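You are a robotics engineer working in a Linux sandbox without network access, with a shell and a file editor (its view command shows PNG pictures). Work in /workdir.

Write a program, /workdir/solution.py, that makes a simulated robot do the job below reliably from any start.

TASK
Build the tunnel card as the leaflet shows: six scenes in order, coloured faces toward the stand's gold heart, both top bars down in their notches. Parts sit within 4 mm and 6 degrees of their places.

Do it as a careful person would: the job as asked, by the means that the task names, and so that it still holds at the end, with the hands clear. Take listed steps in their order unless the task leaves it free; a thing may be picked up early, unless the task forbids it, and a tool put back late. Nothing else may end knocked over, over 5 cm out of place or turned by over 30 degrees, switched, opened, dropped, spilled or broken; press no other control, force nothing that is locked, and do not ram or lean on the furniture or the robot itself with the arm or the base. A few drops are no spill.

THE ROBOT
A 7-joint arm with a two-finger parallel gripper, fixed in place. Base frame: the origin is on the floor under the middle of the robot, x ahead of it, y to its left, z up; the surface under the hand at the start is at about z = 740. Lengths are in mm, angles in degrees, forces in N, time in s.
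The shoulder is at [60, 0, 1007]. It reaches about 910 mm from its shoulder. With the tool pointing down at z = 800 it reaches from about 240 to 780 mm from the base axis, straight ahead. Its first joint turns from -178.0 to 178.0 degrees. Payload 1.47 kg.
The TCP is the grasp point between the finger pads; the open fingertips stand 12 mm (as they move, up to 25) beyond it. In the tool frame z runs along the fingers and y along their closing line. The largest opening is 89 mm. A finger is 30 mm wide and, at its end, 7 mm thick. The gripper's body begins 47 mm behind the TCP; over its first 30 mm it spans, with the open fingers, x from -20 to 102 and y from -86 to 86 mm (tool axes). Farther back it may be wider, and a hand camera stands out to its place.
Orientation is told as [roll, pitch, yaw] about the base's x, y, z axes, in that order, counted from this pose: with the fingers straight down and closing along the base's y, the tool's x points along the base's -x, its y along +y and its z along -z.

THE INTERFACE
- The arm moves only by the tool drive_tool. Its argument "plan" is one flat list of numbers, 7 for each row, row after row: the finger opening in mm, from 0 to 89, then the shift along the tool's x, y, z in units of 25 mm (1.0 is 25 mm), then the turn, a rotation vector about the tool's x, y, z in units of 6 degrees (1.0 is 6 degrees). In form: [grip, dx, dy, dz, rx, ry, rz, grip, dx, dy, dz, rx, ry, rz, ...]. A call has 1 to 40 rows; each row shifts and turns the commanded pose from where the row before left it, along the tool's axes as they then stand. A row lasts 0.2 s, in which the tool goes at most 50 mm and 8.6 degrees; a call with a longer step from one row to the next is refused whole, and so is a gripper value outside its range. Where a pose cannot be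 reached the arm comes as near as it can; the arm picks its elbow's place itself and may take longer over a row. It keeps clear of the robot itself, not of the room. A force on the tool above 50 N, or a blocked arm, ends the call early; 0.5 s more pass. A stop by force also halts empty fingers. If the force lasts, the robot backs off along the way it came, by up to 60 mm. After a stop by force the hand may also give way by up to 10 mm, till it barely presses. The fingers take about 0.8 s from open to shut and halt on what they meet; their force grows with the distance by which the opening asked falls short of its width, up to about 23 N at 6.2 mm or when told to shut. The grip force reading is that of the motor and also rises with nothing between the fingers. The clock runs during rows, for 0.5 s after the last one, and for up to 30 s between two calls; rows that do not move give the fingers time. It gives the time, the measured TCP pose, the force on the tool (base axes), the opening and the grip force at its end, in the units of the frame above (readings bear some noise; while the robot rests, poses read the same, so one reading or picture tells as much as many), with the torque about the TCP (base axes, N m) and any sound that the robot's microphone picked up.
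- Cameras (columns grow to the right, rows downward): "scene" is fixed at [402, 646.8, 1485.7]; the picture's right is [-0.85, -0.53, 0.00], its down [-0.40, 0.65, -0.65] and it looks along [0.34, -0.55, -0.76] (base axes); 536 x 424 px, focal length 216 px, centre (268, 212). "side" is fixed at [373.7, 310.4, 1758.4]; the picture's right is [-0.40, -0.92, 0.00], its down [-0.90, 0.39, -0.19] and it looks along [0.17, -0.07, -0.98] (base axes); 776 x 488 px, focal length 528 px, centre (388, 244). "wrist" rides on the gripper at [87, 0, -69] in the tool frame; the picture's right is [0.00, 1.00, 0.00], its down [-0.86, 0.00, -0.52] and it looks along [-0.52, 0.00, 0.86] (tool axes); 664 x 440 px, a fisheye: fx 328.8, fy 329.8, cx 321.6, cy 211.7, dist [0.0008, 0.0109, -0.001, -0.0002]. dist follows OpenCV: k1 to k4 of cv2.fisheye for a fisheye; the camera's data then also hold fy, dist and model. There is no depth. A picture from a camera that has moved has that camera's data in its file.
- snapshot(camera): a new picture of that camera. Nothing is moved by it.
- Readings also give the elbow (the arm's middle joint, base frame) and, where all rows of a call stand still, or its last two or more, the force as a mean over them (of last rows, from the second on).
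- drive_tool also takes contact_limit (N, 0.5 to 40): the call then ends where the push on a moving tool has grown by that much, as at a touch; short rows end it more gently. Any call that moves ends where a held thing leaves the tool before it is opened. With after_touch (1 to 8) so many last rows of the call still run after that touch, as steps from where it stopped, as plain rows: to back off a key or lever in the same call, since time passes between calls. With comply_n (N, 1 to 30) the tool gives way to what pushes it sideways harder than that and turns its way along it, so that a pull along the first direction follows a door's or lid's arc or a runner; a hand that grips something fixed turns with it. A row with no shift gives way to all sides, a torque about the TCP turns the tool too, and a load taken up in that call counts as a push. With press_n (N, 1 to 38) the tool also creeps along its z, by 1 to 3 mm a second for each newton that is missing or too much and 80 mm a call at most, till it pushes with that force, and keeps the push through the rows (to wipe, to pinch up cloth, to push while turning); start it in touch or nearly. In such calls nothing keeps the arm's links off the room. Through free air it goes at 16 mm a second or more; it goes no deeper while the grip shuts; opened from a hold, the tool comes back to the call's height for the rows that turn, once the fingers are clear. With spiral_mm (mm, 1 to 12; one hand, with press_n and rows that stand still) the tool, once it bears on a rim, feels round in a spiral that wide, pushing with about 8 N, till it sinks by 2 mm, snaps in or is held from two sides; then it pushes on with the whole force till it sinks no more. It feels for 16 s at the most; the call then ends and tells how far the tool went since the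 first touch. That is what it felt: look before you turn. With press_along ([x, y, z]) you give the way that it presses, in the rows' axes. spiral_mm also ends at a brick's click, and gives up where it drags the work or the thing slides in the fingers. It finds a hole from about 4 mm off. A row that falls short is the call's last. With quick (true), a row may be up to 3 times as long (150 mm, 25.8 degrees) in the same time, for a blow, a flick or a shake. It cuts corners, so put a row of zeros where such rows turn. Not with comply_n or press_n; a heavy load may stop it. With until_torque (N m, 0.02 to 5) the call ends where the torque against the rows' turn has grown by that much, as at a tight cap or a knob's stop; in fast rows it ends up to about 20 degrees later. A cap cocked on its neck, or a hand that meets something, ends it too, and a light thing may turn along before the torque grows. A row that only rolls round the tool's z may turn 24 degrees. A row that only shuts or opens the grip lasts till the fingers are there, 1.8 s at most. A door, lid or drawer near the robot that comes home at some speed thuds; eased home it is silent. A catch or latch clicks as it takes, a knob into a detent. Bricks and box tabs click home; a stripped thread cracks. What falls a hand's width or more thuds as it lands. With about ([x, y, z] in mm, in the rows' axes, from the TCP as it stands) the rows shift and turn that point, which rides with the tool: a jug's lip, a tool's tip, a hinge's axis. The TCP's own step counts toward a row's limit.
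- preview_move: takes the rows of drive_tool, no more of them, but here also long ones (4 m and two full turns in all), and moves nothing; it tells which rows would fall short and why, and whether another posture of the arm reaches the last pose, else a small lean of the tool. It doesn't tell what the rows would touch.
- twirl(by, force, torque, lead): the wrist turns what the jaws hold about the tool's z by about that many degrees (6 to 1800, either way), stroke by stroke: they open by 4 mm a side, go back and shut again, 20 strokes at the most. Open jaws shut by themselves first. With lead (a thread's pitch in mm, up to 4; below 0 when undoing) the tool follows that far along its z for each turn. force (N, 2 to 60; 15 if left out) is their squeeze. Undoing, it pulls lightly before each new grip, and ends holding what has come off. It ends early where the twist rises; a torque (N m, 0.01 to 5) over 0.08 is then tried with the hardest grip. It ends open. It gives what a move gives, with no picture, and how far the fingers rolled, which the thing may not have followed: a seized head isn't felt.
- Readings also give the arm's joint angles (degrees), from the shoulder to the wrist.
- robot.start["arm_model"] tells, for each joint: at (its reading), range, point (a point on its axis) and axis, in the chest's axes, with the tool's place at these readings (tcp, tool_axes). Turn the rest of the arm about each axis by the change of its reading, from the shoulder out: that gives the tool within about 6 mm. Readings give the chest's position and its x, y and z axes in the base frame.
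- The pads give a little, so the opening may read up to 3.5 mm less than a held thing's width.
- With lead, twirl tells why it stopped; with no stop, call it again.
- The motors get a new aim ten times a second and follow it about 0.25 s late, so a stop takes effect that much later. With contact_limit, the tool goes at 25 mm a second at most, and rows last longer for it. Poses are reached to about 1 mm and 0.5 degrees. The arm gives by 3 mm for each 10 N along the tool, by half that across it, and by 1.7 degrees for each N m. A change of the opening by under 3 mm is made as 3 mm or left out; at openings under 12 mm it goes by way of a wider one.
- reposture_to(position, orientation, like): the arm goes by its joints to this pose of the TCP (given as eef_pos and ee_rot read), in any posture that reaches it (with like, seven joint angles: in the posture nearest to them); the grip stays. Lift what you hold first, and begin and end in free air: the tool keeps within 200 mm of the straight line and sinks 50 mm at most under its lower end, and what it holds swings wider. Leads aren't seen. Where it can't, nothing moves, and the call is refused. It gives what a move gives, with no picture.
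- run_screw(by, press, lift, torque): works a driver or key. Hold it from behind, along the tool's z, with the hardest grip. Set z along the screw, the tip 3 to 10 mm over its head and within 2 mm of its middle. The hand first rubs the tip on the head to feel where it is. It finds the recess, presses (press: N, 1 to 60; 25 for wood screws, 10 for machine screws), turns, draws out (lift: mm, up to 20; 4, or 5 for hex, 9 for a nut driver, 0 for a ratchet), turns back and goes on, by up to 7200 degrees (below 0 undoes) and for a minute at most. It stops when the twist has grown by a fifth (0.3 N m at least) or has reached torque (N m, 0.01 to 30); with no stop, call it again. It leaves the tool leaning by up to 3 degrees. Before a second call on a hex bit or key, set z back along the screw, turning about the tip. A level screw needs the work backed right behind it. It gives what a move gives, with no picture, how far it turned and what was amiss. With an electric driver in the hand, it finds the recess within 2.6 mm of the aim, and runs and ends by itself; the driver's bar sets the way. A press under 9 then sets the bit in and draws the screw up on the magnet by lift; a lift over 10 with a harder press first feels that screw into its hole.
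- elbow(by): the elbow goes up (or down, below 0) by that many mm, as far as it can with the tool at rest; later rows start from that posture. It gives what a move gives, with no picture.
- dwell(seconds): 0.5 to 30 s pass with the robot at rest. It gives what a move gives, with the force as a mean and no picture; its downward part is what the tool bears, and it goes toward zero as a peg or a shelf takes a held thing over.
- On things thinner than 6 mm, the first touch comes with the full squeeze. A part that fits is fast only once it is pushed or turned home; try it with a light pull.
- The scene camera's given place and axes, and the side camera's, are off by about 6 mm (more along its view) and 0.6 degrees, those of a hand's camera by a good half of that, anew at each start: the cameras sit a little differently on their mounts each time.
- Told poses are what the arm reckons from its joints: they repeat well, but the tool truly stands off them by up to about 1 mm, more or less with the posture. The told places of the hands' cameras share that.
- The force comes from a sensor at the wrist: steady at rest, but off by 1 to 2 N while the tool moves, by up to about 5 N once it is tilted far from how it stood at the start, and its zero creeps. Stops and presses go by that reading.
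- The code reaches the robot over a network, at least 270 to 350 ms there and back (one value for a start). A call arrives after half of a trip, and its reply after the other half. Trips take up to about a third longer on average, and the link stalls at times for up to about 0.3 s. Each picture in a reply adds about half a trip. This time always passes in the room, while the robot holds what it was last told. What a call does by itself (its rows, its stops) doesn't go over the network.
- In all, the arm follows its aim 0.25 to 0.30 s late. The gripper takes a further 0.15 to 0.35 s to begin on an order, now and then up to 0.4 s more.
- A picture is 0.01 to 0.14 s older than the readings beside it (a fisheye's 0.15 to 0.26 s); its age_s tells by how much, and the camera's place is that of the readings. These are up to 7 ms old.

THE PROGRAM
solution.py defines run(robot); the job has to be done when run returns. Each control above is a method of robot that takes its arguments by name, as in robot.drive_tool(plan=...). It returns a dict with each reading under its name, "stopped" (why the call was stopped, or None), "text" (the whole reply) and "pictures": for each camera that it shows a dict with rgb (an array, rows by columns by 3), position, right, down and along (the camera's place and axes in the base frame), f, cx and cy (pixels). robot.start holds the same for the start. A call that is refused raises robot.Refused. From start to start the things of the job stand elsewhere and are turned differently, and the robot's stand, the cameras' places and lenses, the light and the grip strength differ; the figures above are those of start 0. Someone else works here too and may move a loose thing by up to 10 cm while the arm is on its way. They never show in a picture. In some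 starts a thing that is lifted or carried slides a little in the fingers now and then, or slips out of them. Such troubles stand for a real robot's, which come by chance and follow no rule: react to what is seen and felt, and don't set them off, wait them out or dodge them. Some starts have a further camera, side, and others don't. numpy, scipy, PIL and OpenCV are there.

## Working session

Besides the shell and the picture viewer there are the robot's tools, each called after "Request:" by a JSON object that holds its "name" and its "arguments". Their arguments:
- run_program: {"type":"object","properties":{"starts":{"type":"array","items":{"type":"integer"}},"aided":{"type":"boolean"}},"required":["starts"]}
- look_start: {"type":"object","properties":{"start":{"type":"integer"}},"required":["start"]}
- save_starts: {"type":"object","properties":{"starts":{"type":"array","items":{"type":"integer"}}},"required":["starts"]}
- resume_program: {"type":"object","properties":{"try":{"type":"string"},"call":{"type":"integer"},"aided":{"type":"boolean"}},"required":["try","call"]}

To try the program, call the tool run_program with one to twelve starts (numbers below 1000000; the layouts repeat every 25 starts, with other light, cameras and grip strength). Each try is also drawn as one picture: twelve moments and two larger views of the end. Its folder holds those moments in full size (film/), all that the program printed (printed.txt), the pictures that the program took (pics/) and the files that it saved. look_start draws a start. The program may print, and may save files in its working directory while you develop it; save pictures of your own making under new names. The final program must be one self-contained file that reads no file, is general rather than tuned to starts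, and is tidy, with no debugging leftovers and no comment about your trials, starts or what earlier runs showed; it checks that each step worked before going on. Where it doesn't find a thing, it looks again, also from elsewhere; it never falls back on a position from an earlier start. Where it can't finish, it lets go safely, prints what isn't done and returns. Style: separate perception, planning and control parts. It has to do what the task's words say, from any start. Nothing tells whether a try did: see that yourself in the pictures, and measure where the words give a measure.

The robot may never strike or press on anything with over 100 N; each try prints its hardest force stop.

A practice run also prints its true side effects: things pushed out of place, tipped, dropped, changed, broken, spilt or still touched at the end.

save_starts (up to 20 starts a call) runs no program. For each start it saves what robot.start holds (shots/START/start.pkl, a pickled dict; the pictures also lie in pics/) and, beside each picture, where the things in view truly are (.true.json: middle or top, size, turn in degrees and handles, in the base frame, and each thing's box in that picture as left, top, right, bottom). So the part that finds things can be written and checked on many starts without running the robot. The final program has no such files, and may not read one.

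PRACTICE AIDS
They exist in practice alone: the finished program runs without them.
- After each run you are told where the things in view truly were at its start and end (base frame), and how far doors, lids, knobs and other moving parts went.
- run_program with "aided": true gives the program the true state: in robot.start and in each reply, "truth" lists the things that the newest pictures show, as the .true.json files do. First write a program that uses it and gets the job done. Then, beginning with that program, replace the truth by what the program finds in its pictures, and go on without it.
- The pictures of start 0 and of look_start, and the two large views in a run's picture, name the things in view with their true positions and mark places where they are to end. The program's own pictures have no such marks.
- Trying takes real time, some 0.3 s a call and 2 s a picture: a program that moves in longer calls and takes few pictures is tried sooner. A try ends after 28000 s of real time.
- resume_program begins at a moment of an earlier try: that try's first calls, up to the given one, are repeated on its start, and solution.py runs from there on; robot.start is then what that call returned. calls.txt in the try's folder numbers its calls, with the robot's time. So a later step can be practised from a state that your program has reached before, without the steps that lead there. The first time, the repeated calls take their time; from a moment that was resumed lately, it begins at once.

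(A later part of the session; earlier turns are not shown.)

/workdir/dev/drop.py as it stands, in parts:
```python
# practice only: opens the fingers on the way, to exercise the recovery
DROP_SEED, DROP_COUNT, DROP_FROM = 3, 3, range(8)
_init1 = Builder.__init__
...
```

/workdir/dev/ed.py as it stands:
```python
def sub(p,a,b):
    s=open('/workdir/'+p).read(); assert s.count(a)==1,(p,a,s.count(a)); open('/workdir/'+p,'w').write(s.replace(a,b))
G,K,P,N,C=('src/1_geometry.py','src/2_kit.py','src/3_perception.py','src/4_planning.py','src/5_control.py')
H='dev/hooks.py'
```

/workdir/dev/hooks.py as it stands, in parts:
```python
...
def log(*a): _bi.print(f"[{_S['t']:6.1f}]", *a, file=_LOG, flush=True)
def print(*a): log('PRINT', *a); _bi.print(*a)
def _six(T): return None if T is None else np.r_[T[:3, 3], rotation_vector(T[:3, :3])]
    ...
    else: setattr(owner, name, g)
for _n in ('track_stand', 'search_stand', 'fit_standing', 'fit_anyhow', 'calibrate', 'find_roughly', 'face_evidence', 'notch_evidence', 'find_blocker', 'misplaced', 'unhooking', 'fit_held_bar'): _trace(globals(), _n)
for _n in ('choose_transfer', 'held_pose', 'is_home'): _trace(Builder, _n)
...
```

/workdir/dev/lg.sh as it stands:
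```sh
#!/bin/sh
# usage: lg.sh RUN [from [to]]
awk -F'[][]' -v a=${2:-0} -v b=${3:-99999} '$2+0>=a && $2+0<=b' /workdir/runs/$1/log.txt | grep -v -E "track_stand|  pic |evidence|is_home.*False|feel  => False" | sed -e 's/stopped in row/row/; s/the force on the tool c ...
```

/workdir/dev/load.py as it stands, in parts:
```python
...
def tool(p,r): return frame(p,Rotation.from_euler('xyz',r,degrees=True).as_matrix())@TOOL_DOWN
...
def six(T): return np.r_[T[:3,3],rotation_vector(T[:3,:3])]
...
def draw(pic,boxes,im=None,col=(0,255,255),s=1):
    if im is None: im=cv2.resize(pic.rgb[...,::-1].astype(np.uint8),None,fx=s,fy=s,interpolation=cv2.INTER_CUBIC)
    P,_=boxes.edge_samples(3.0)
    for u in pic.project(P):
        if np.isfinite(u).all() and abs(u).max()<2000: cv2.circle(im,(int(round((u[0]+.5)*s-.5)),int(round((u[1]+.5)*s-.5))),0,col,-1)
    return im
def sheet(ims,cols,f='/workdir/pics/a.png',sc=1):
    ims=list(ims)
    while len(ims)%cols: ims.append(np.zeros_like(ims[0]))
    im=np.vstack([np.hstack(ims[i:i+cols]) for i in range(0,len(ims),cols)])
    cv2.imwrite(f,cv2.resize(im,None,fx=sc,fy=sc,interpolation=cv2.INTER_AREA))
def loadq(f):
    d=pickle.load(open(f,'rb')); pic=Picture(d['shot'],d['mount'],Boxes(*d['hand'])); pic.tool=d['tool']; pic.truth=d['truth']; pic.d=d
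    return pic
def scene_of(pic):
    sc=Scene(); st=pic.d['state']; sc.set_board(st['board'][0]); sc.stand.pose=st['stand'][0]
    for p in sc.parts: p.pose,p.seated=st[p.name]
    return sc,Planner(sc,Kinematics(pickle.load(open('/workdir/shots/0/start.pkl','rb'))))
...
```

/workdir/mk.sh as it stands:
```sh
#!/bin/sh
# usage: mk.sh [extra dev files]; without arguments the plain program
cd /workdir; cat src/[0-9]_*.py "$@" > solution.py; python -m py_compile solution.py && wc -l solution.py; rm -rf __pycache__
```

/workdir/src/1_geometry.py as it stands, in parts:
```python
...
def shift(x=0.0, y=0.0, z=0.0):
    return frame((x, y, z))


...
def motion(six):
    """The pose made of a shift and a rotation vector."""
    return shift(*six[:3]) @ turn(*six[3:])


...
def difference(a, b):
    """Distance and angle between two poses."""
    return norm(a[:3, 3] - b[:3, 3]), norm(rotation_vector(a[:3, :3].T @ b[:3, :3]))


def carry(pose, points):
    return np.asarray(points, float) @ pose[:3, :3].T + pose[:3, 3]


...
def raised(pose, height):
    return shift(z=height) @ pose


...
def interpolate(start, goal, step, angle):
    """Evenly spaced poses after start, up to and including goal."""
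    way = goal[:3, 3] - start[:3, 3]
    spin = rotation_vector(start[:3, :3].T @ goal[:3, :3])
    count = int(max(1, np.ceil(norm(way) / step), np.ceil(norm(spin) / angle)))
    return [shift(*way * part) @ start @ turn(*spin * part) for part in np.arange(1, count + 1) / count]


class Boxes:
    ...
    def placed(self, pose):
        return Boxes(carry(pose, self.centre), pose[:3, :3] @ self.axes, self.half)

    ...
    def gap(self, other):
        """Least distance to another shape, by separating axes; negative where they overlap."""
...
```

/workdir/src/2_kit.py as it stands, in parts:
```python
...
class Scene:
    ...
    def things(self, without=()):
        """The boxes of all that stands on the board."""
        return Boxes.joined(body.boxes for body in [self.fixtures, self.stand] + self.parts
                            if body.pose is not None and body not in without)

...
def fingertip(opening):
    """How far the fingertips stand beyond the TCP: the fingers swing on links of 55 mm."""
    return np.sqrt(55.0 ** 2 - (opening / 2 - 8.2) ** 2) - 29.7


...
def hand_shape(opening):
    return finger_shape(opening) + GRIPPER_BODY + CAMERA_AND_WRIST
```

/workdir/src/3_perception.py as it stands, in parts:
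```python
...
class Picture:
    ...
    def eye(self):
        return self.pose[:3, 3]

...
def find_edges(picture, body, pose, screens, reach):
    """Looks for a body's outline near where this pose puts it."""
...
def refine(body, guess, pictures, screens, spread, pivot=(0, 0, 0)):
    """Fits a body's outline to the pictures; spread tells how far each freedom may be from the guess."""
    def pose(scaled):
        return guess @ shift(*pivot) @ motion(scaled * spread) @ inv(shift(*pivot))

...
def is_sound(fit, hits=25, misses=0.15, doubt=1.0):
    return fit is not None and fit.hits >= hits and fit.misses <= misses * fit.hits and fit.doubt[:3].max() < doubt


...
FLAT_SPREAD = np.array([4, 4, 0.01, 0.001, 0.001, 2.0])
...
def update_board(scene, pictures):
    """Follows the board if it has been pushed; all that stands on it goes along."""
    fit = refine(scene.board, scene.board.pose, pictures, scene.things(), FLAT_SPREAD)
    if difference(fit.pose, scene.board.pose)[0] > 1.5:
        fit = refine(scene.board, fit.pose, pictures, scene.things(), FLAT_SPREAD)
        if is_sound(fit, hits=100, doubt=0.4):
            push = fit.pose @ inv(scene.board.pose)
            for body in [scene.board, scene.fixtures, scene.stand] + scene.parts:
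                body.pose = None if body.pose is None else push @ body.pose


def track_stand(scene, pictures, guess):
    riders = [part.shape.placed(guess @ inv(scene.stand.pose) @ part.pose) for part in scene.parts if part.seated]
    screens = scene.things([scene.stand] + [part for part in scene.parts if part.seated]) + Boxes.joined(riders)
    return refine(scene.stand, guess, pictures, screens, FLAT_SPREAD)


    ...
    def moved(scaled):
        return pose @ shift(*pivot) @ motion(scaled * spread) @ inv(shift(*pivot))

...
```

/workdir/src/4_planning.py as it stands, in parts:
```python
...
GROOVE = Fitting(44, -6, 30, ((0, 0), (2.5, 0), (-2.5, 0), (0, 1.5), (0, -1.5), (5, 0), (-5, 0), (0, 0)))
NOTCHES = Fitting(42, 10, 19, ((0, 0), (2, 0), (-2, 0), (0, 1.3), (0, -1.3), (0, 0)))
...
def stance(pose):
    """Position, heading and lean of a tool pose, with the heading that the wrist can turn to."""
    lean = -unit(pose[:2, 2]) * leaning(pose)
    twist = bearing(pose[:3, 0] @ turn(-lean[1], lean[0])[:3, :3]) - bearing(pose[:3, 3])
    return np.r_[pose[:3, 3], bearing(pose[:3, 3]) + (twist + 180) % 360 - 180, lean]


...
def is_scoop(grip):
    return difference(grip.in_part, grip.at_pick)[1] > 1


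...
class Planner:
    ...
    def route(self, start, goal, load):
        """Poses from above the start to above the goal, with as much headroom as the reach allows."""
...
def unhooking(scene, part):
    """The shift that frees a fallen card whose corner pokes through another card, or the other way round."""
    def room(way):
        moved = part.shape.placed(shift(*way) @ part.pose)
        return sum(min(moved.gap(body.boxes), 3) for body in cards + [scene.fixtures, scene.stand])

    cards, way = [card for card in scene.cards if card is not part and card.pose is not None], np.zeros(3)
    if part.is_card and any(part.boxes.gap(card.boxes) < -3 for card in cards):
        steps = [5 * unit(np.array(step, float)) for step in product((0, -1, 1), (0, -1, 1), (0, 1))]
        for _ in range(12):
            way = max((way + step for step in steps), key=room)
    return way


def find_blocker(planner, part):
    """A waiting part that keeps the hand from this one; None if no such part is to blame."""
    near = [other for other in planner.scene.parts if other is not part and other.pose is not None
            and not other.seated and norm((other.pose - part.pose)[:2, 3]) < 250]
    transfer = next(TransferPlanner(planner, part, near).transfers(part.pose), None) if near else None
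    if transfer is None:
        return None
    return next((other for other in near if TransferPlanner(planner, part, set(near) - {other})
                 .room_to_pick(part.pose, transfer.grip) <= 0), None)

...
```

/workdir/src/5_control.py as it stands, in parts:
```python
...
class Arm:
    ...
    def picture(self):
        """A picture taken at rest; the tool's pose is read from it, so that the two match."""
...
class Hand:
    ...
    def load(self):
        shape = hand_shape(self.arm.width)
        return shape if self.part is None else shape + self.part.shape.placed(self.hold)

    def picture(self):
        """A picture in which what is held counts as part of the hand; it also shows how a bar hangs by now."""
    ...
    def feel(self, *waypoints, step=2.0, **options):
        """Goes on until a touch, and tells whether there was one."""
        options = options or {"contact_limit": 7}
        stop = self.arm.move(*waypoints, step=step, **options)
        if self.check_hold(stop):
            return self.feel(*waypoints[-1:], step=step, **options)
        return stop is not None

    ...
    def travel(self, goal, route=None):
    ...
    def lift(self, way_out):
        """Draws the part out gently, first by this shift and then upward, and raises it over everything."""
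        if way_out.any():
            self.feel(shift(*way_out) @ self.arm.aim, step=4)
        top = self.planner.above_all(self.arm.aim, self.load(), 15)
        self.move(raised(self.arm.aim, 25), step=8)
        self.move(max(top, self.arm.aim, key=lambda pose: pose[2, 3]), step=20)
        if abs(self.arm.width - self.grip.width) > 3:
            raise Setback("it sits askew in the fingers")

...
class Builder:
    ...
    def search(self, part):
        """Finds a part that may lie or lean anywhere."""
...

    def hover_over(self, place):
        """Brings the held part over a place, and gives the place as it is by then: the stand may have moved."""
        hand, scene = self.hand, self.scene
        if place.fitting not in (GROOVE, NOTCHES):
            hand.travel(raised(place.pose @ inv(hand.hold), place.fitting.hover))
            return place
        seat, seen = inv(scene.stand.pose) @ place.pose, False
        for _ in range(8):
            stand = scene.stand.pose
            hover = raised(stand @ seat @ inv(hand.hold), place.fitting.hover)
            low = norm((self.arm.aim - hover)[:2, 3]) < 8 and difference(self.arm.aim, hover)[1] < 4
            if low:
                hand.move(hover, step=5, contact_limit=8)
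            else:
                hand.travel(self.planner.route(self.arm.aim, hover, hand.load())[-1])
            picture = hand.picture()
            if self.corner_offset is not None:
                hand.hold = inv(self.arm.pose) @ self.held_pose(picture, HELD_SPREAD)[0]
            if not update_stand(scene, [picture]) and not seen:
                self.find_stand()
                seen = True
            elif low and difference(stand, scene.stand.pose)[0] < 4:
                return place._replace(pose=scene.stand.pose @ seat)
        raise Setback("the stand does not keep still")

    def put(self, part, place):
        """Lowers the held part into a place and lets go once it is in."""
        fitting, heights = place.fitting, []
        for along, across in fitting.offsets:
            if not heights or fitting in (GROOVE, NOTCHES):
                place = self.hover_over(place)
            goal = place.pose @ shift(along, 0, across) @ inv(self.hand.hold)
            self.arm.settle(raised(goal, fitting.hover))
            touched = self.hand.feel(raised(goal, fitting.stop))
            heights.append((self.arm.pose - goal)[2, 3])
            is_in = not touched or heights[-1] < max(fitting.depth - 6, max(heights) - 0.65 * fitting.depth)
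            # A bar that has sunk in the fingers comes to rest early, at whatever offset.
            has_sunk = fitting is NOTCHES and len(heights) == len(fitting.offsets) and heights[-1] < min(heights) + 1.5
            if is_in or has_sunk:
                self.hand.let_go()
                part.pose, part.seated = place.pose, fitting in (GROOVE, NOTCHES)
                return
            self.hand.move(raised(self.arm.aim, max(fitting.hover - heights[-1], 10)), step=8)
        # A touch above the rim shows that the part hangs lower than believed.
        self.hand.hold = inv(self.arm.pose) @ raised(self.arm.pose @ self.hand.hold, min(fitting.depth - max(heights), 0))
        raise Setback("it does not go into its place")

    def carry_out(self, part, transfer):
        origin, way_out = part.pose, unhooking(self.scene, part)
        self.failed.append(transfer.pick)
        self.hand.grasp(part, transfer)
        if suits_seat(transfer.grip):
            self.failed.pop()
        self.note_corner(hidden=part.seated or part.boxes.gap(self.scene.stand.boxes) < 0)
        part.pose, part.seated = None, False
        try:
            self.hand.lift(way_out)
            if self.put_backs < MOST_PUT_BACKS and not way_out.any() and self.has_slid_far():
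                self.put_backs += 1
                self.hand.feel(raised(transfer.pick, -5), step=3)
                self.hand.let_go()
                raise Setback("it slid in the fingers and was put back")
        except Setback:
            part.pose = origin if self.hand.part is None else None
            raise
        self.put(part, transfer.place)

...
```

```bash
cd /workdir/dev && cat > t28.py <<'E'
exec(open('load.py').read())
import re
R=[]
for d in sorted(glob.glob('../runs/031_*'))[:12:2]:
    for l in open(d+'/log.txt'):
        m=re.search(r'held_pose\s+p(\d+)',l)
        if m and int(m[1])<70:
            p=loadq('%s/p%03d.pkl'%(d,int(m[1]))); sc,pl=scene_of(p)
            y=carry(inv(sc.board.pose),p.tool[:3,3])[1]
            if abs(y)<150: continue
            p.hand+=sc.cards[0].shape.placed(p.tool@p.d['hold'])
            out=[]
            for body in (sc.board,sc.fixtures):
                f=refine(body,sc.board.pose@shift(4,2),[p],sc.things([body]),FLAT_SPREAD); f=refine(body,f.pose,[p],sc.things([body]),FLAT_SPREAD)
                e=carry(inv(sc.board.pose)@f.pose,(35,y,0))-(35,y,0)
                out+=[e[:2].round(1),f.hits,f.misses,f.doubt[[0,1,5]]]
            print(d[8:],m[1],stance(p.tool).round(0),*out)
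E
python t28.py
```

```text
031_start136 11 [505. 115. 965.  90.  -0.  -0.] [0.7 0.3] 64 0 [0.52 0.29 0.11] [ 0.3 -0.3] 59 0 [0.68 0.17 0.21]
031_start136 18 [462. 567. 992.  90.   0. -15.] [0.1 0.1] 92 0 [0.33 0.17 0.07] [-0.6 -0.4] 60 0 [0.68 0.21 0.19]
031_start136 28 [462. 568. 991.  90.   0. -15.] [ 0. -0.] 92 0 [0.32 0.17 0.07] [-0.6 -0.4] 57 0 [0.7 0.2 0.2]
031_start136 35 [550. 116. 988.  90.   0.  -0.] [0.3 0.9] 66 0 [0.62 0.28 0.13] [ 1.4 -0.2] 86 0 [0.68 0.15 0.18]
031_start136 42 [551. 553. 995.  90.  -0. -30.] [-0.1  0.1] 78 0 [0.47 0.2  0.1 ] [-0.7 -0.1] 77 0 [0.83 0.15 0.2 ]
031_start136 49 [461. 117. 987.  90.   0.   0.] [0.8 0.2] 68 0 [0.5  0.27 0.11] [ 0.4 -0.3] 123 0 [0.51 0.15 0.12]
031_start136 56 [506. 567. 991.  90.  -0. -15.] [0.2 0.2] 91 0 [0.34 0.18 0.08] [-0.2 -0.4] 132 0 [0.41 0.14 0.12]
031_start138 11 [506. -35. 965.  90.   0.  -0.] [0.8 0.2] 63 0 [0.51 0.3  0.12] [ 0.2 -0.7] 58 0 [0.6  0.15 0.17]
031_start138 18 [461. 415. 986.  90.  -0.  -0.] [-0.2  2. ] 50 0 [0.31 4.   0.09] [-1.2 -1. ] 69 0 [0.42 0.22 0.12]
031_start138 28 [462. 414. 986.  89.   0.  -0.] [0.1 2. ] 49 0 [0.33 4.   0.09] [-0.8 -1. ] 66 0 [0.38 0.21 0.12]
031_start138 35 [551. -35. 987.  90.   0.   0.] [0.4 0.2] 67 0 [0.63 0.28 0.13] [ 0.  -0.7] 86 0 [0.66 0.14 0.16]
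031_start138 42 [551. 415. 987.  90.   0.  -0.] [-0.3  2. ] 57 0 [0.33 4.   0.09] [-1.  -0.7] 107 2 [0.3  0.15 0.1 ]
031_start138 49 [461. -35. 987.  90.  -0.  -0.] [0.2 0.1] 69 0 [0.48 0.26 0.11] [-0.4 -0.8] 125 0 [0.51 0.14 0.11]
031_start138 58 [ 480.    1. 1001.   90.    0.  -59.] [-0.9 -0.9] 99 1 [0.23 0.64 0.07] [-1.6  0.1] 115 0 [0.27 0.34 0.09]
031_start138 65 [506. 415. 987.  90.   0.  -0.] [-0.3  2. ] 58 0 [0.3  4.   0.08] [-0.7 -0.6] 134 0 [0.38 0.14 0.12]
031_start140 11 [508. 117. 966.  90.   0.  -0.] [0.6 0.4] 64 0 [0.48 0.28 0.11] [-0.1 -0.3] 58 0 [0.6  0.16 0.17]
031_start140 18 [462. 568. 992.  90.  -0. -15.] [-0.1 -0.1] 91 0 [0.33 0.17 0.07] [-0.8 -0.5] 62 0 [0.78 0.21 0.23]
031_start140 27 [552. 131. 997.  88.   0.   8.] [0.5 1. ] 65 0 [0.66 0.28 0.13] [ 0.8 -0.3] 86 0 [0.69 0.17 0.17]
031_start140 34 [552. 553. 996.  90.   0. -30.] [-0.1 -0. ] 76 0 [0.48 0.2  0.1 ] [-0.6 -0.4] 75 0 [0.81 0.17 0.17]
031_start140 41 [462. 117. 988.  90.   0.  -0.] [0.6 0.4] 68 0 [0.48 0.27 0.11] [ 0.5 -0.3] 121 0 [0.56 0.16 0.13]
031_start140 48 [508. 569. 990.  90.  -0. -15.] [-0.  -0.1] 92 0 [0.34 0.17 0.08] [-0.6 -0.4] 125 0 [0.49 0.14 0.14]
031_start140 64 [ 462.  560. 1029.   90.    0.  -30.] [-0.1  0.3] 83 0 [0.43 0.2  0.09] [-0.2 -0.3] 107 0 [1.14 0.23 0.21]
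031_start142 11 [558.  16. 962.  90.  -0.  -0.] [ 0.6 -0.5] 63 1 [0.5  0.28 0.11] [-0.3 -1.1] 57 0 [0.63 0.16 0.17]
031_start142 18 [513. 467. 983.  90.   0.   0.] [0.2 2. ] 45 0 [0.39 4.   0.1 ] [-0.1 -0.3] 55 0 [0.5  0.25 0.28]
031_start142 28 [515. 467. 984.  90.   0.  -0.] [0.4 2. ] 44 0 [0.42 4.   0.11] [ 0.1 -0. ] 55 0 [0.49 0.23 0.26]
031_start142 35 [603.  16. 984.  90.  -0.  -0.] [-0.2  0.2] 66 1 [0.65 0.28 0.13] [ 0.3 -0.8] 90 0 [0.64 0.15 0.15]
031_start142 63 [604. 468. 989.  90.   0. -15.] [0.7 0.9] 90 0 [0.36 0.18 0.08] [0.4 0.1] 101 0 [0.49 0.15 0.15]
031_start144 11 [557.  13. 965.  90.  -0.   0.] [0.9 0.5] 64 0 [0.49 0.28 0.11] [-0.3 -0.1] 57 0 [0.63 0.16 0.19]
031_start144 25 [513. 462. 987.  90.  -0.   0.] [0.4 2. ] 47 0 [0.35 4.   0.1 ] [-0.8 -0.3] 70 0 [0.47 0.22 0.14]
031_start144 32 [603.  13. 987.  90.  -0.   0.] [0.8 0.4] 63 0 [0.64 0.29 0.13] [ 0.3 -0.1] 77 0 [0.68 0.16 0.19]
031_start144 39 [602. 464. 991.  90.   0. -15.] [-0.1  0.7] 90 0 [0.37 0.17 0.08] [-0.4  0.1] 103 0 [0.45 0.14 0.14]
031_start144 46 [513.  14. 987.  90.  -0.   0.] [1.  0.3] 69 0 [0.49 0.27 0.11] [0.2 0. ] 116 0 [0.51 0.14 0.12]
031_start144 69 [558. 450. 987.  90.   0.   0.] [0.1 2. ] 56 0 [0.28 4.   0.08] [-0.5  0.1] 136 0 [0.34 0.13 0.11]
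031_start146 12 [606.  66. 965.  90.  -0. -15.] [0.7 0.1] 55 0 [0.43 0.44 0.11] [ 0.6 -0.2] 56 0 [0.58 0.16 0.2 ]
031_start146 19 [561. 515. 991.  90.  -0. -15.] [-0.3 -0. ] 93 0 [0.33 0.17 0.07] [-0.9 -0.5] 57 0 [0.68 0.21 0.2 ]
031_start146 26 [651.  65. 988.  90.   0.  -0.] [0.6 0.3] 66 0 [0.65 0.29 0.13] [ 0.2 -0.4] 77 0 [0.68 0.15 0.18]
```

```bash
cd /workdir && cat > /tmp/e.py <<'E'
exec(open('dev/ed.py').read())
sub(P,'''        if is_sound(fit, hits=100, doubt=0.4):''','''        if is_sound(fit, hits=40, doubt=np.inf):''')
sub(N,'''    """The shift that frees a fallen card whose corner pokes through another card, or the other way round."""''',
'''    """The shifts that free a fallen card whose corner pokes through another card, or the other way round."""''')
sub(N,'''            way = max((way + step for step in steps), key=room)
    return way
''','''            way = max((way + step for step in steps), key=room)
    return [way] if way.any() else []


def tipping(scene, part, transfer):
    """The shifts that let a scooped card tip up about its far edge, so that this edge drags nothing along."""
    grip, pick, obstacles = transfer.grip, transfer.pick, scene.obstacles([part])
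    inward = grip.in_part[:3, 2]
    lever = inward * (np.abs(inward) @ part.half - inward @ grip.in_part[:3, 3] - fingertip(grip.width))
    ways = [(part.pose - pose)[:3, :3] @ lever for pose in interpolate(part.pose, pick @ inv(grip.in_part), 500, 12)]
    is_free = all(hand_shape(grip.opening).placed(shift(*way) @ pick).gap(obstacles) > 0 for way in ways)
    return ways if is_scoop(grip) and part.is_card and ways[0][2] > 0 and is_free else []
''')
sub(C,'''        """Draws the part out gently, first by this shift and then upward, and raises it over everything."""
        if way_out.any():
            self.feel(shift(*way_out) @ self.arm.aim, step=4)''','''        """Draws the part out gently, first by these shifts and then upward, and raises it over everything."""
        if way_out:
            self.feel(*[shift(*way) @ self.arm.aim for way in way_out], step=4)''')
sub(C,'''part.pose, unhooking(self.scene, part)''','''part.pose, unhooking(self.scene, part) or tipping(self.scene, part, transfer)''')
sub(C,'''not way_out.any() and''','''not way_out and''')
sub(C,'''    def hover_over(self, place):
        """Brings the held part over a place, and gives the place as it is by then: the stand may have moved."""
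        hand, scene = self.hand, self.scene
        if place.fitting not in (GROOVE, NOTCHES):
            hand.travel(raised(place.pose @ inv(hand.hold), place.fitting.hover))
            return place
        seat, seen''','''    def hover_over_rest(self, place):
        """Brings the held part over a rest, and gives the rest as it is by then: the board may have moved."""
        hand, rest = self.hand, inv(self.scene.board.pose) @ place.pose
        hand.travel(self.planner.route(self.arm.aim, place.pose @ inv(hand.hold), hand.load())[-1])
        update_board(self.scene, [hand.picture()])
        place = place._replace(pose=self.scene.board.pose @ rest)
        hand.travel(raised(place.pose @ inv(hand.hold), place.fitting.hover))
        return place

    def hover_over_seat(self, place):
        """Brings the held part over its seat, and gives the seat as it is by then: the stand may have moved."""
        hand, scene = self.hand, self.scene
        seat, seen''')
sub(C,'''        fitting, heights = place.fitting, []
        for along, across in fitting.offsets:
            if not heights or fitting in (GROOVE, NOTCHES):
                place = self.hover_over(place)
''','''        fitting, is_seat, heights = place.fitting, place.fitting in (GROOVE, NOTCHES), []
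        for along, across in fitting.offsets:
            if is_seat:
                place = self.hover_over_seat(place)
            elif not heights:
                place = self.hover_over_rest(place)
''')
sub(C,'''place.pose, fitting in (GROOVE, NOTCHES)
''','''place.pose, is_seat
''')
E
python /tmp/e.py; sed -i "s/'unhooking', 'fit_held_bar'/'unhooking', 'tipping', 'fit_held_bar'/" dev/hooks.py; cat >> dev/hooks.py <<'E'
_ub0 = update_board
def update_board(scene, pictures):
    b = scene.board.pose; _ub0(scene, pictures)
    if scene.board.pose is not b: log('board moved', _six(inv(b) @ scene.board.pose))
E
sed -i 's/|unhooking.*"/|(unhooking|tipping).*=> \\[\\]"/' dev/lf.sh; cat dev/lf.sh; ONLY="garden card" python dev/mkresume.py 031_start142 71 && ./mk.sh dev/hooks.py dev/resume.py
```

```text
#!/bin/sh
/workdir/dev/lg.sh $1 $2 $3 | grep -v -E "misplaced.*=> \[\]|pic-less|find_rough|feel => True|find_blocker|=> None|(unhooking|tipping).*=> \[\]" | cut -c1-165
760.6 ['446 759.3 s drive_tool', '447 760.6 s dwell', '448 760.9 s snapshot', '449 761.5 s preview_move']
1914 solution.py
```

Request:
{"name": "resume_program", "arguments": {"try": "031_start142", "call": 448}}

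```text
start 142: the program ran to its end; ended at 1329 s after 278 calls; force stops 0; side effects: none; picture: runs/033_start142/film.png
truly, at the start (base frame, mm): sky scene card middle [559.0, 15.0, 801.0], turned -90.0 degrees; mountain scene card middle [514.0, 465.0, 801.0], turned -90.0 degrees; forest scene card middle [604.0, 15.0, 801.0], turned -90.0 degrees; cottage scene card middle [604.0, 465.0, 801.0], turned -90.0 degrees; garden scene card middle [514.0, 15.0, 801.0], turned -90.0 degrees; window scene card middle [555.0, 465.0, 802.0], turned -90.0 degrees; notched top bar middle [437.0, 328.0, 765.0], turned 0.0 degrees; notched top bar middle [437.0, 152.0, 765.0], turned 0.0 degrees; teal work board middle [522.0, 240.0, 752.0], turned -90.0 degrees; grooved card stand middle [582.0, 240.0, 775.0], turned -90.0 degrees
truly, at the end (base frame, mm): sky scene card middle [637.0, 240.0, 823.0], turned -90.0 degrees; mountain scene card middle [615.0, 240.0, 823.0], turned -90.0 degrees; forest scene card middle [593.0, 239.0, 823.0], turned -90.0 degrees; cottage scene card middle [571.0, 240.0, 823.0], turned -90.0 degrees; garden scene card middle [549.0, 239.0, 823.0], turned -90.0 degrees; window scene card middle [555.0, 465.0, 801.0], turned -90.0 degrees; notched top bar middle [437.0, 328.0, 765.0], turned 0.0 degrees; notched top bar middle [437.0, 152.0, 765.0], turned 0.0 degrees; grooved card stand middle [582.0, 240.0, 775.0], turned -90.0 degrees; teal work board middle [522.0, 240.0, 752.0], turned -90.0 degrees
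garden card: the way is out of reach
Not in its seat: window card, right bar, left bar
```

```bash
cd /workdir && dev/lf.sh 033_start142 | head -30; ONLY="window card" python dev/mkresume.py 031_start140 83 && ./mk.sh dev/hooks.py dev/resume.py
```

```text
[ 805.0] fit_anyhow garden card [p4,p5,p6,p7] => Fit([578. 54.5 763.8 0. 0. -90.2] hits 434 miss 4 doubt 0.09) (3.2s)
[ 805.0] choose_transfer garden card => T(depth 9 open 19 scoop 45 at [ 25.9 -68.3] pick [515.5 28.8 778.2 -90.2 -45. 0.2] -> hover 40 [513.4 16.1 799.3 -69.3 -69.3 
[ 805.0] tipping garden card => [[ 1.8 -0. 18.7],[ 7.3 -0. 36.7],[16.2 -0.1 53.3],[28.1 -0.1 67.9]] 
[ 836.4] grasp width 9.6
[ 845.7] PRINT garden card: the way is out of reach
[ 858.2] stop [543.2 29.1 783.5 -90.1 -45.8 0.4] row 11: touch [-1.1, 0.4, 1.6] w 5.5
[ 926.7] fit_anyhow garden card [p11,p12,p13,p14] => Fit([607.3 54.9 758.1 -8.2 8.1 -88.7] hits 443 miss 10 doubt 0.16) (2.8s)
[ 926.7] choose_transfer garden card => T(depth 14 open 17 scoop 30 at [ 25.9 -63.3] pick [549.5 27.9 777.8 -89. -49.6 -1. ] -> hover 40 [558.4 16. 799.3 -69.3 -69.3
[ 926.7] tipping garden card => [[ 4.2 0.1 15.3],[11. 0.2 29.6],[20.2 0.3 42.5]] 
[ 966.6] grasp width 9.2
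[ 999.1] stop [559. 42.9 887. 90. -0.2 0.4] row 13: touch [0.1, 0.6, 0.8] w 1.9
[1008.0] stop [557.7 42.7 871.6 90.1 0.1 0.4] row 20: touch [0.0, 0.0, 0.7] w 1.9
[1063.9] fit_anyhow garden card [p19,p20,p21,p22] => Fit([558.3 22.7 800.7 -69.3 -69.6 69.1] hits 381 miss 2 doubt 0.20) (2.4s)
[1063.9] choose_transfer garden card => T(depth 30 open 20 scoop 0 at [ 10.7 -48.8] pick [558.1 33.3 849.5 -90. -0.2 44.9] -> hover 40 [558.4 16. 818.8 -0. -90. -0. 
[1115.5] grasp width 1.9
[1122.7] held_pose p24 => [[558.7 24.1 941.2 -69.5 -69.8 69. ],0.7] 
[1130.1] board moved [ 1.6 -6.3 -0. -0. -0. -0.5]
[1147.7] stop [558.5 -40. 846.8 -90.5 -0.3 -45.1] row 15: touch [-1.2, 0.3, 1.2] w 1.9
[1158.4] stop [556.7 -39.5 831.4 -90.5 -0.4 -44.9] row 23: touch [-0.5, 0.1, 0.5] w 1.9
[1190.1] board moved [-1.9 6.4 0. 0. -0. 0.4]
[1219.8] fit_anyhow garden card [p29,p30,p31,p32] => Fit([558.3 10.9 820.4 -0.1 -90. -0.4] hits 393 miss 5 doubt 0.23) (3.2s)
[1219.8] choose_transfer garden card => T(depth 34 open 20 scoop 0 at [65.5 46. ] pick [558.5 56.7 886.1 -90.3 0.2 44.8] -> hover 44 [551.8 240.7 821.3 69.2 -69.4 -6
[1257.9] grasp width 1.9
[1265.1] held_pose p34 => [[559.3 11.2 961.7 -0.1 -90.1 -0.2],0.8] 
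[1272.6] held_pose p35 => [[552.9 241. 956.4 69. -69.6 -69.4],0.4] 
[1279.3] held_pose p36 => [[553.2 241.6 864.9 69.5 -69.7 -69.4],0.3] 
[1287.7] stop [552.4 174.7 898.9 -90.1 -0.2 -45.4] row 10: touch [-0.6, 0.2, 0.6] w 1.9
[1291.7] held_pose p37 => [[552.7 240.8 864.6 69. -69.7 -69.1],0.0] 
[1303.1] stop [550.1 172.1 869.3 -90.5 -0.3 -45.3] row 25: touch [-0.8, 0.9, 1.1] w 1.9
[1322.7] fit_standing garden card [p38,p39] => Fit([550. 240.7 823. 69.2 -69. -69.7] hits 153 miss 3 doubt 0.94) 
982.8 ['532 981.5 s drive_tool', '533 982.8 s dwell', '534 983.1 s snapshot', '535 983.7 s preview_move']
1914 solution.py
```

Request:
{"name": "resume_program", "arguments": {"try": "031_start140", "call": 534}}

```text
start 140: the program ran to its end; ended at 1246 s after 133 calls; force stops 0; side effects: none; picture: runs/034_start140/film.png
truly, at the start (base frame, mm): sky scene card middle [509.0, 115.0, 801.0], turned -90.0 degrees; mountain scene card middle [463.0, 565.0, 801.0], turned -90.0 degrees; forest scene card middle [554.0, 115.0, 801.0], turned -90.0 degrees; cottage scene card middle [554.0, 565.0, 801.0], turned -90.0 degrees; garden scene card middle [464.0, 115.0, 801.0], turned -90.0 degrees; window scene card middle [505.0, 565.0, 802.0], turned -90.0 degrees; notched top bar middle [387.0, 428.0, 765.0], turned 0.0 degrees; notched top bar middle [387.0, 252.0, 765.0], turned 0.0 degrees; grooved card stand middle [532.0, 340.0, 775.0], turned -90.0 degrees; teal work board middle [472.0, 340.0, 752.0], turned -90.0 degrees; tunnel card leaflet middle [777.0, 299.0, 873.0], turned -91.0 degrees
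truly, at the end (base frame, mm): sky scene card middle [587.0, 341.0, 823.0], turned -90.0 degrees; mountain scene card middle [565.0, 341.0, 823.0], turned -90.0 degrees; forest scene card middle [543.0, 340.0, 823.0], turned -90.0 degrees; cottage scene card middle [521.0, 340.0, 823.0], turned -90.0 degrees; garden scene card middle [500.0, 341.0, 823.0], turned -90.0 degrees; window scene card middle [477.0, 341.0, 823.0], turned -90.0 degrees; notched top bar middle [387.0, 428.0, 765.0], turned 0.0 degrees; notched top bar middle [387.0, 252.0, 765.0], turned 0.0 degrees; grooved card stand middle [532.0, 340.0, 775.0], turned -90.0 degrees; teal work board middle [472.0, 340.0, 752.0], turned -90.0 degrees; tunnel card leaflet middle [777.0, 299.0, 873.0], turned -91.0 degrees
Not in its seat: right bar, left bar
```

```bash
cd /workdir && dev/lf.sh 034_start140 | head -30
```

```text
[1029.8] fit_anyhow window card [p4,p5,p6,p7] => Fit([506.6 566.7 821.7 -0.1 -90.2 0. ] hits 443 miss 4 doubt 0.18) (2.8s)
[1029.8] choose_transfer window card => T(depth 34 open 20 scoop 0 at [64.1 -5.9] pick [506.4 560.9 885.7 90. -0.2 -29.9] -> hover 40 [507.5 116. 821.2 0. -90. 0. ])
[1062.7] grasp width 1.9
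[1070.2] held_pose p9 => [[506. 566.2 962.7 -0.1 -89.9 -0.1],0.0] 
[1096.2] stop [507.7 109.7 885.6 89.9 0.1 -30. ] row 24: touch [0.7, -0.7, 2.0] w 1.9
[1153.2] fit_anyhow window card [p14,p15,p16,p17] => Fit([507.4 115.6 821.4 -0.2 -89.9 -0.2] hits 402 miss 6 doubt 0.21) (3.1s)
[1153.2] choose_transfer window card => T(depth 34 open 20 scoop 0 at [65.5 46. ] pick [507.7 161.5 886.9 -90.2 0.3 45. ] -> hover 44 [478.3 341.1 823.7 69.2 -69.4 -
[1186.7] grasp width 1.9
[1194.4] held_pose p19 => [[508.4 115.4 963.3 -0.3 -90.4 -0.4],0.3] 
[1202.1] held_pose p20 => [[478.6 341.2 957.9 69.4 -69.3 -69.1],0.8] 
[1209.1] held_pose p21 => [[478.8 341.4 866.5 69.1 -69.6 -69.4],0.3] 
[1218.5] stop [477.7 274.9 870.5 -90.3 -0.1 -45. ] row 26: touch [0.5, -1.2, 2.7] w 1.9
[1238.7] fit_standing window card [p22,p23] => Fit([477.6 341.6 823.3 68.7 -69.6 -69.3] hits 153 miss 6 doubt 0.99) 
[1238.7] is_home window card => True 
[1245.2] PRINT Not in its seat: right bar, left bar
```

```bash
cd /workdir/dev && cat > t29.py <<'E'
exec(open('load.py').read())
p=loadq('../runs/033_start142/p025.pkl'); sc,pl=scene_of(p)
p.hand+=sc.cards[0].shape.placed(p.tool@p.d['hold'])
pose=sc.board.pose
for i in range(2):
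    f=refine(sc.board,pose,[p],sc.things(),FLAT_SPREAD); pose=f.pose; print(six(inv(sc.board.pose)@f.pose),f.hits,f.misses,f.doubt)
g=refine(sc.fixtures,sc.board.pose,[p],sc.things([sc.fixtures]),FLAT_SPREAD); print(six(inv(sc.board.pose)@g.pose),g.hits,g.misses,g.doubt)
im=draw(p,sc.board.boxes,s=2)
e=find_edges(p,sc.board,sc.board.pose,sc.things(),12)
for u in e.pixels: cv2.circle(im,tuple((u*2).astype(int)),2,(0,0,255),-1)
sheet([im],1,sc=.8)
E
python t29.py
```

```text
[ 1.66 -5.9  -0.   -0.   -0.   -0.45] 65 9 [0.34 1.65 0.01 0.   0.   0.14]
[ 1.63 -6.28 -0.   -0.   -0.   -0.45] 66 9 [0.34 1.64 0.01 0.   0.   0.15]
[ 0.28 -0.5  -0.   -0.   -0.   -0.14] 101 0 [0.26 0.25 0.01 0.   0.   0.1 ]
```

View /workdir/pics/a.png

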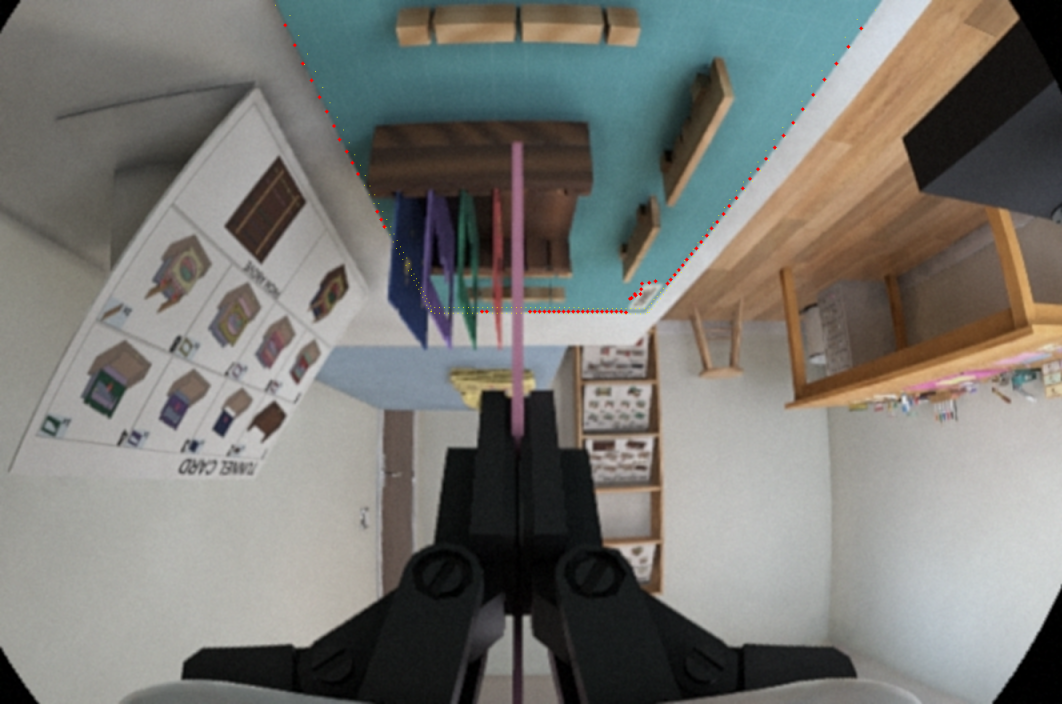

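```bash
cd /workdir && cat > /tmp/e.py <<'E'
exec(open('dev/ed.py').read())
s=open('src/3_perception.py').read()
a=s.index('def update_board'); b=s.index('def track_stand')
s=s[:a]+'''def update_board(scene, pictures):
    """Follows the board if it has been pushed, by its outline and then by its racks; all on it goes along."""
    pose = scene.board.pose
    for body in (scene.board, scene.board, scene.fixtures, scene.fixtures):
        fit = refine(body, pose, pictures, scene.things([body]), FLAT_SPREAD)
        pose = fit.pose
    if is_sound(fit, hits=40, doubt=1.2) and difference(pose, scene.board.pose)[0] > 2:
        push = pose @ inv(scene.board.pose)
        for body in [scene.board, scene.fixtures, scene.stand] + scene.parts:
            body.pose = None if body.pose is None else push @ body.pose


'''+s[b:]
open('src/3_perception.py','w').write(s)
E
python /tmp/e.py; cd dev; cat > t28.py <<'E'
exec(open('load.py').read())
import re
rng=np.random.default_rng(0)
R=[]
def test(tag,pics,y):
    for off in (np.eye(4),motion(np.r_[rng.uniform(-10,10),rng.uniform(-5,5),0,0,0,rng.uniform(-1,1)])):
        sc,pl=scene_of(pics[-1]); b=sc.board.pose; push=b@off@inv(b)
        for body in [sc.board,sc.fixtures,sc.stand]+sc.parts: body.pose=None if body.pose is None else push@body.pose
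        update_board(sc,pics)
        e=carry(inv(b)@sc.board.pose,(35,y,0))-(35,y,0); R.append(norm(e))
        if norm(e)>1.5: print(tag,six(off)[[0,1,5]],e[:2])
for d in sorted(glob.glob('../runs/031_*'))[:6]+glob.glob('../runs/03[34]*'):
    for l in open(d+'/log.txt'):
        m=re.search(r'held_pose\s+p(\d+)',l)
        if m and int(m[1])<70:
            p=loadq('%s/p%03d.pkl'%(d,int(m[1]))); sc,pl=scene_of(p)
            y=carry(inv(sc.board.pose),p.tool[:3,3])[1]
            if abs(y)<150: continue
            p.hand+=sc.cards[0].shape.placed(p.tool@p.d['hold']); test(d[8:]+' '+m[1],[p],y)
        m=re.search(r'find_roughly.*\[([p\d,]+)\]',l)
        if m: test(d[8:]+m[1],[loadq('%s/p%03d.pkl'%(d,int(n[1:]))) for n in m[1].split(',')],-225)
p=loadq('../runs/033_start142/p025.pkl'); p.hand+=sc.cards[0].shape.placed(p.tool@p.d['hold']); test('25',[p],-225)
test('moved',[loadq('../runs/031_start142/p%03d.pkl'%n) for n in (78,79,80)],0)
print(len(R),np.median(R))
E
python t28.py
```

```text
031_start136 18 [-9.67  3.13  0.83] [-12.94   3.61]
031_start136 28 [ 8.7   3.16 -0.99] [12.65  2.52]
031_start136 35 [ 7.15 -4.66  0.46] [ 8.94 -4.38]
031_start137 11 [9.62 1.86 0.3 ] [10.79  2.04]
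031_start137 47 [ 1.89 -1.62 -0.22] [ 2.67 -1.75]
031_start138p50,p51,p52 [-1.5   1.2   0.99] [2.39 1.84]
031_start138 65 [-0.05  0.29  0.57] [-2.29  0.63]
031_start139 11 [ 8.64 -3.85  0.46] [10.44 -3.56]
031_start139p12,p13,p14 [ 8.55  4.68 -0.97] [4.73 4.12]
031_start139 53 [ 0.78 -0.57  0.86] [-2.61 -0.07]
031_start140 11 [ 7.76 -2.74 -0.75] [ 4.82 -3.18]
031_start140p56,p57,p58 [ 6.45 -0.85  0.66] [ 9.04 -0.43]
031_start140p74,p75,p76 [ 8.88 -3.73  0.73] [11.74 -3.27]
031_start140p92,p93,p94 [-0.22  4.76  0.55] [1.94 5.11]
031_start140p110,p111,p112 [ 7.63  0.11 -0.31] [ 6.4  -0.08]
031_start140p144,p145,p146 [ 7.21 -2.53 -0.72] [ 4.39 -2.95]
031_start140p160,p161,p162 [-2.09  4.1   0.12] [-1.61  4.18]
031_start141p12,p13,p14 [ 9.57  0.9  -0.36] [8.15 0.68]
031_start141p21,p22,p23 [-6.25  1.73 -0.61] [-8.65  1.37]
031_start141p28,p29,p30 [1.55 1.02 0.92] [5.18 1.62]
033_start142p1,p2,p3 [-8.53 -4.3   0.74] [-5.63 -3.83]
033_start142p16,p17,p18 [ 3.47 -1.82  0.42] [ 5.13 -1.56]
033_start142p26,p27,p28 [0. 0. 0.] [0.52 6.06]
033_start142p26,p27,p28 [-8.15  0.79 -0.61] [-0.14  6.08]
033_start142 34 [ 6.16 -0.11  0.98] [ 0.02 -2.33]
moved [0. 0. 0.] [-15.19  -3.78]
moved [-1.55  3.78 -0.83] [-14.96  -3.78]
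172 0.22822830627158447
```

```bash
cd /workdir && cat > /tmp/e.py <<'E'
exec(open('dev/ed.py').read())
sub(P,'''    pose = scene.board.pose
    for body in (scene.board, scene.board, scene.fixtures, scene.fixtures):
        fit = refine(body, pose, pictures, scene.things([body]), FLAT_SPREAD)
        pose = fit.pose
    if is_sound(fit, hits=40, doubt=1.2) and difference(pose, scene.board.pose)[0] > 2:
        push = pose @ inv(scene.board.pose)
''','''    guess = found = scene.board.pose
    for body in (scene.board, scene.board, scene.fixtures, scene.fixtures):
        fit = refine(body, guess, pictures, scene.things([body]), FLAT_SPREAD)
        guess, found = fit.pose, fit.pose if is_sound(fit, hits=40) else found
    distance, angle = difference(found, scene.board.pose)
    if distance > 2 or angle > 0.5:
        push = found @ inv(scene.board.pose)
''')
E
python /tmp/e.py; cd dev; python t28.py
```

```text
033_start142 24 [-0.79  0.07  0.58] [ 0.95 -1.44]
033_start142p26,p27,p28 [0. 0. 0.] [0.52 6.06]
033_start142p26,p27,p28 [-8.15  0.79 -0.61] [-0.14  6.08]
033_start142 34 [ 6.16 -0.11  0.98] [ 1.59 -1.4 ]
moved [0. 0. 0.] [-15.19  -3.78]
moved [-1.55  3.78 -0.83] [-14.96  -3.78]
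172 0.08124357539826334
```

```bash
cd /workdir && sed -i 's/^DROP_SEED, DROP_COUNT, DROP_FROM = 3, 3/DROP_SEED, DROP_COUNT, DROP_FROM = 4, 3/' dev/drop.py; ./mk.sh dev/hooks.py dev/drop.py
```

```text
1925 solution.py
```

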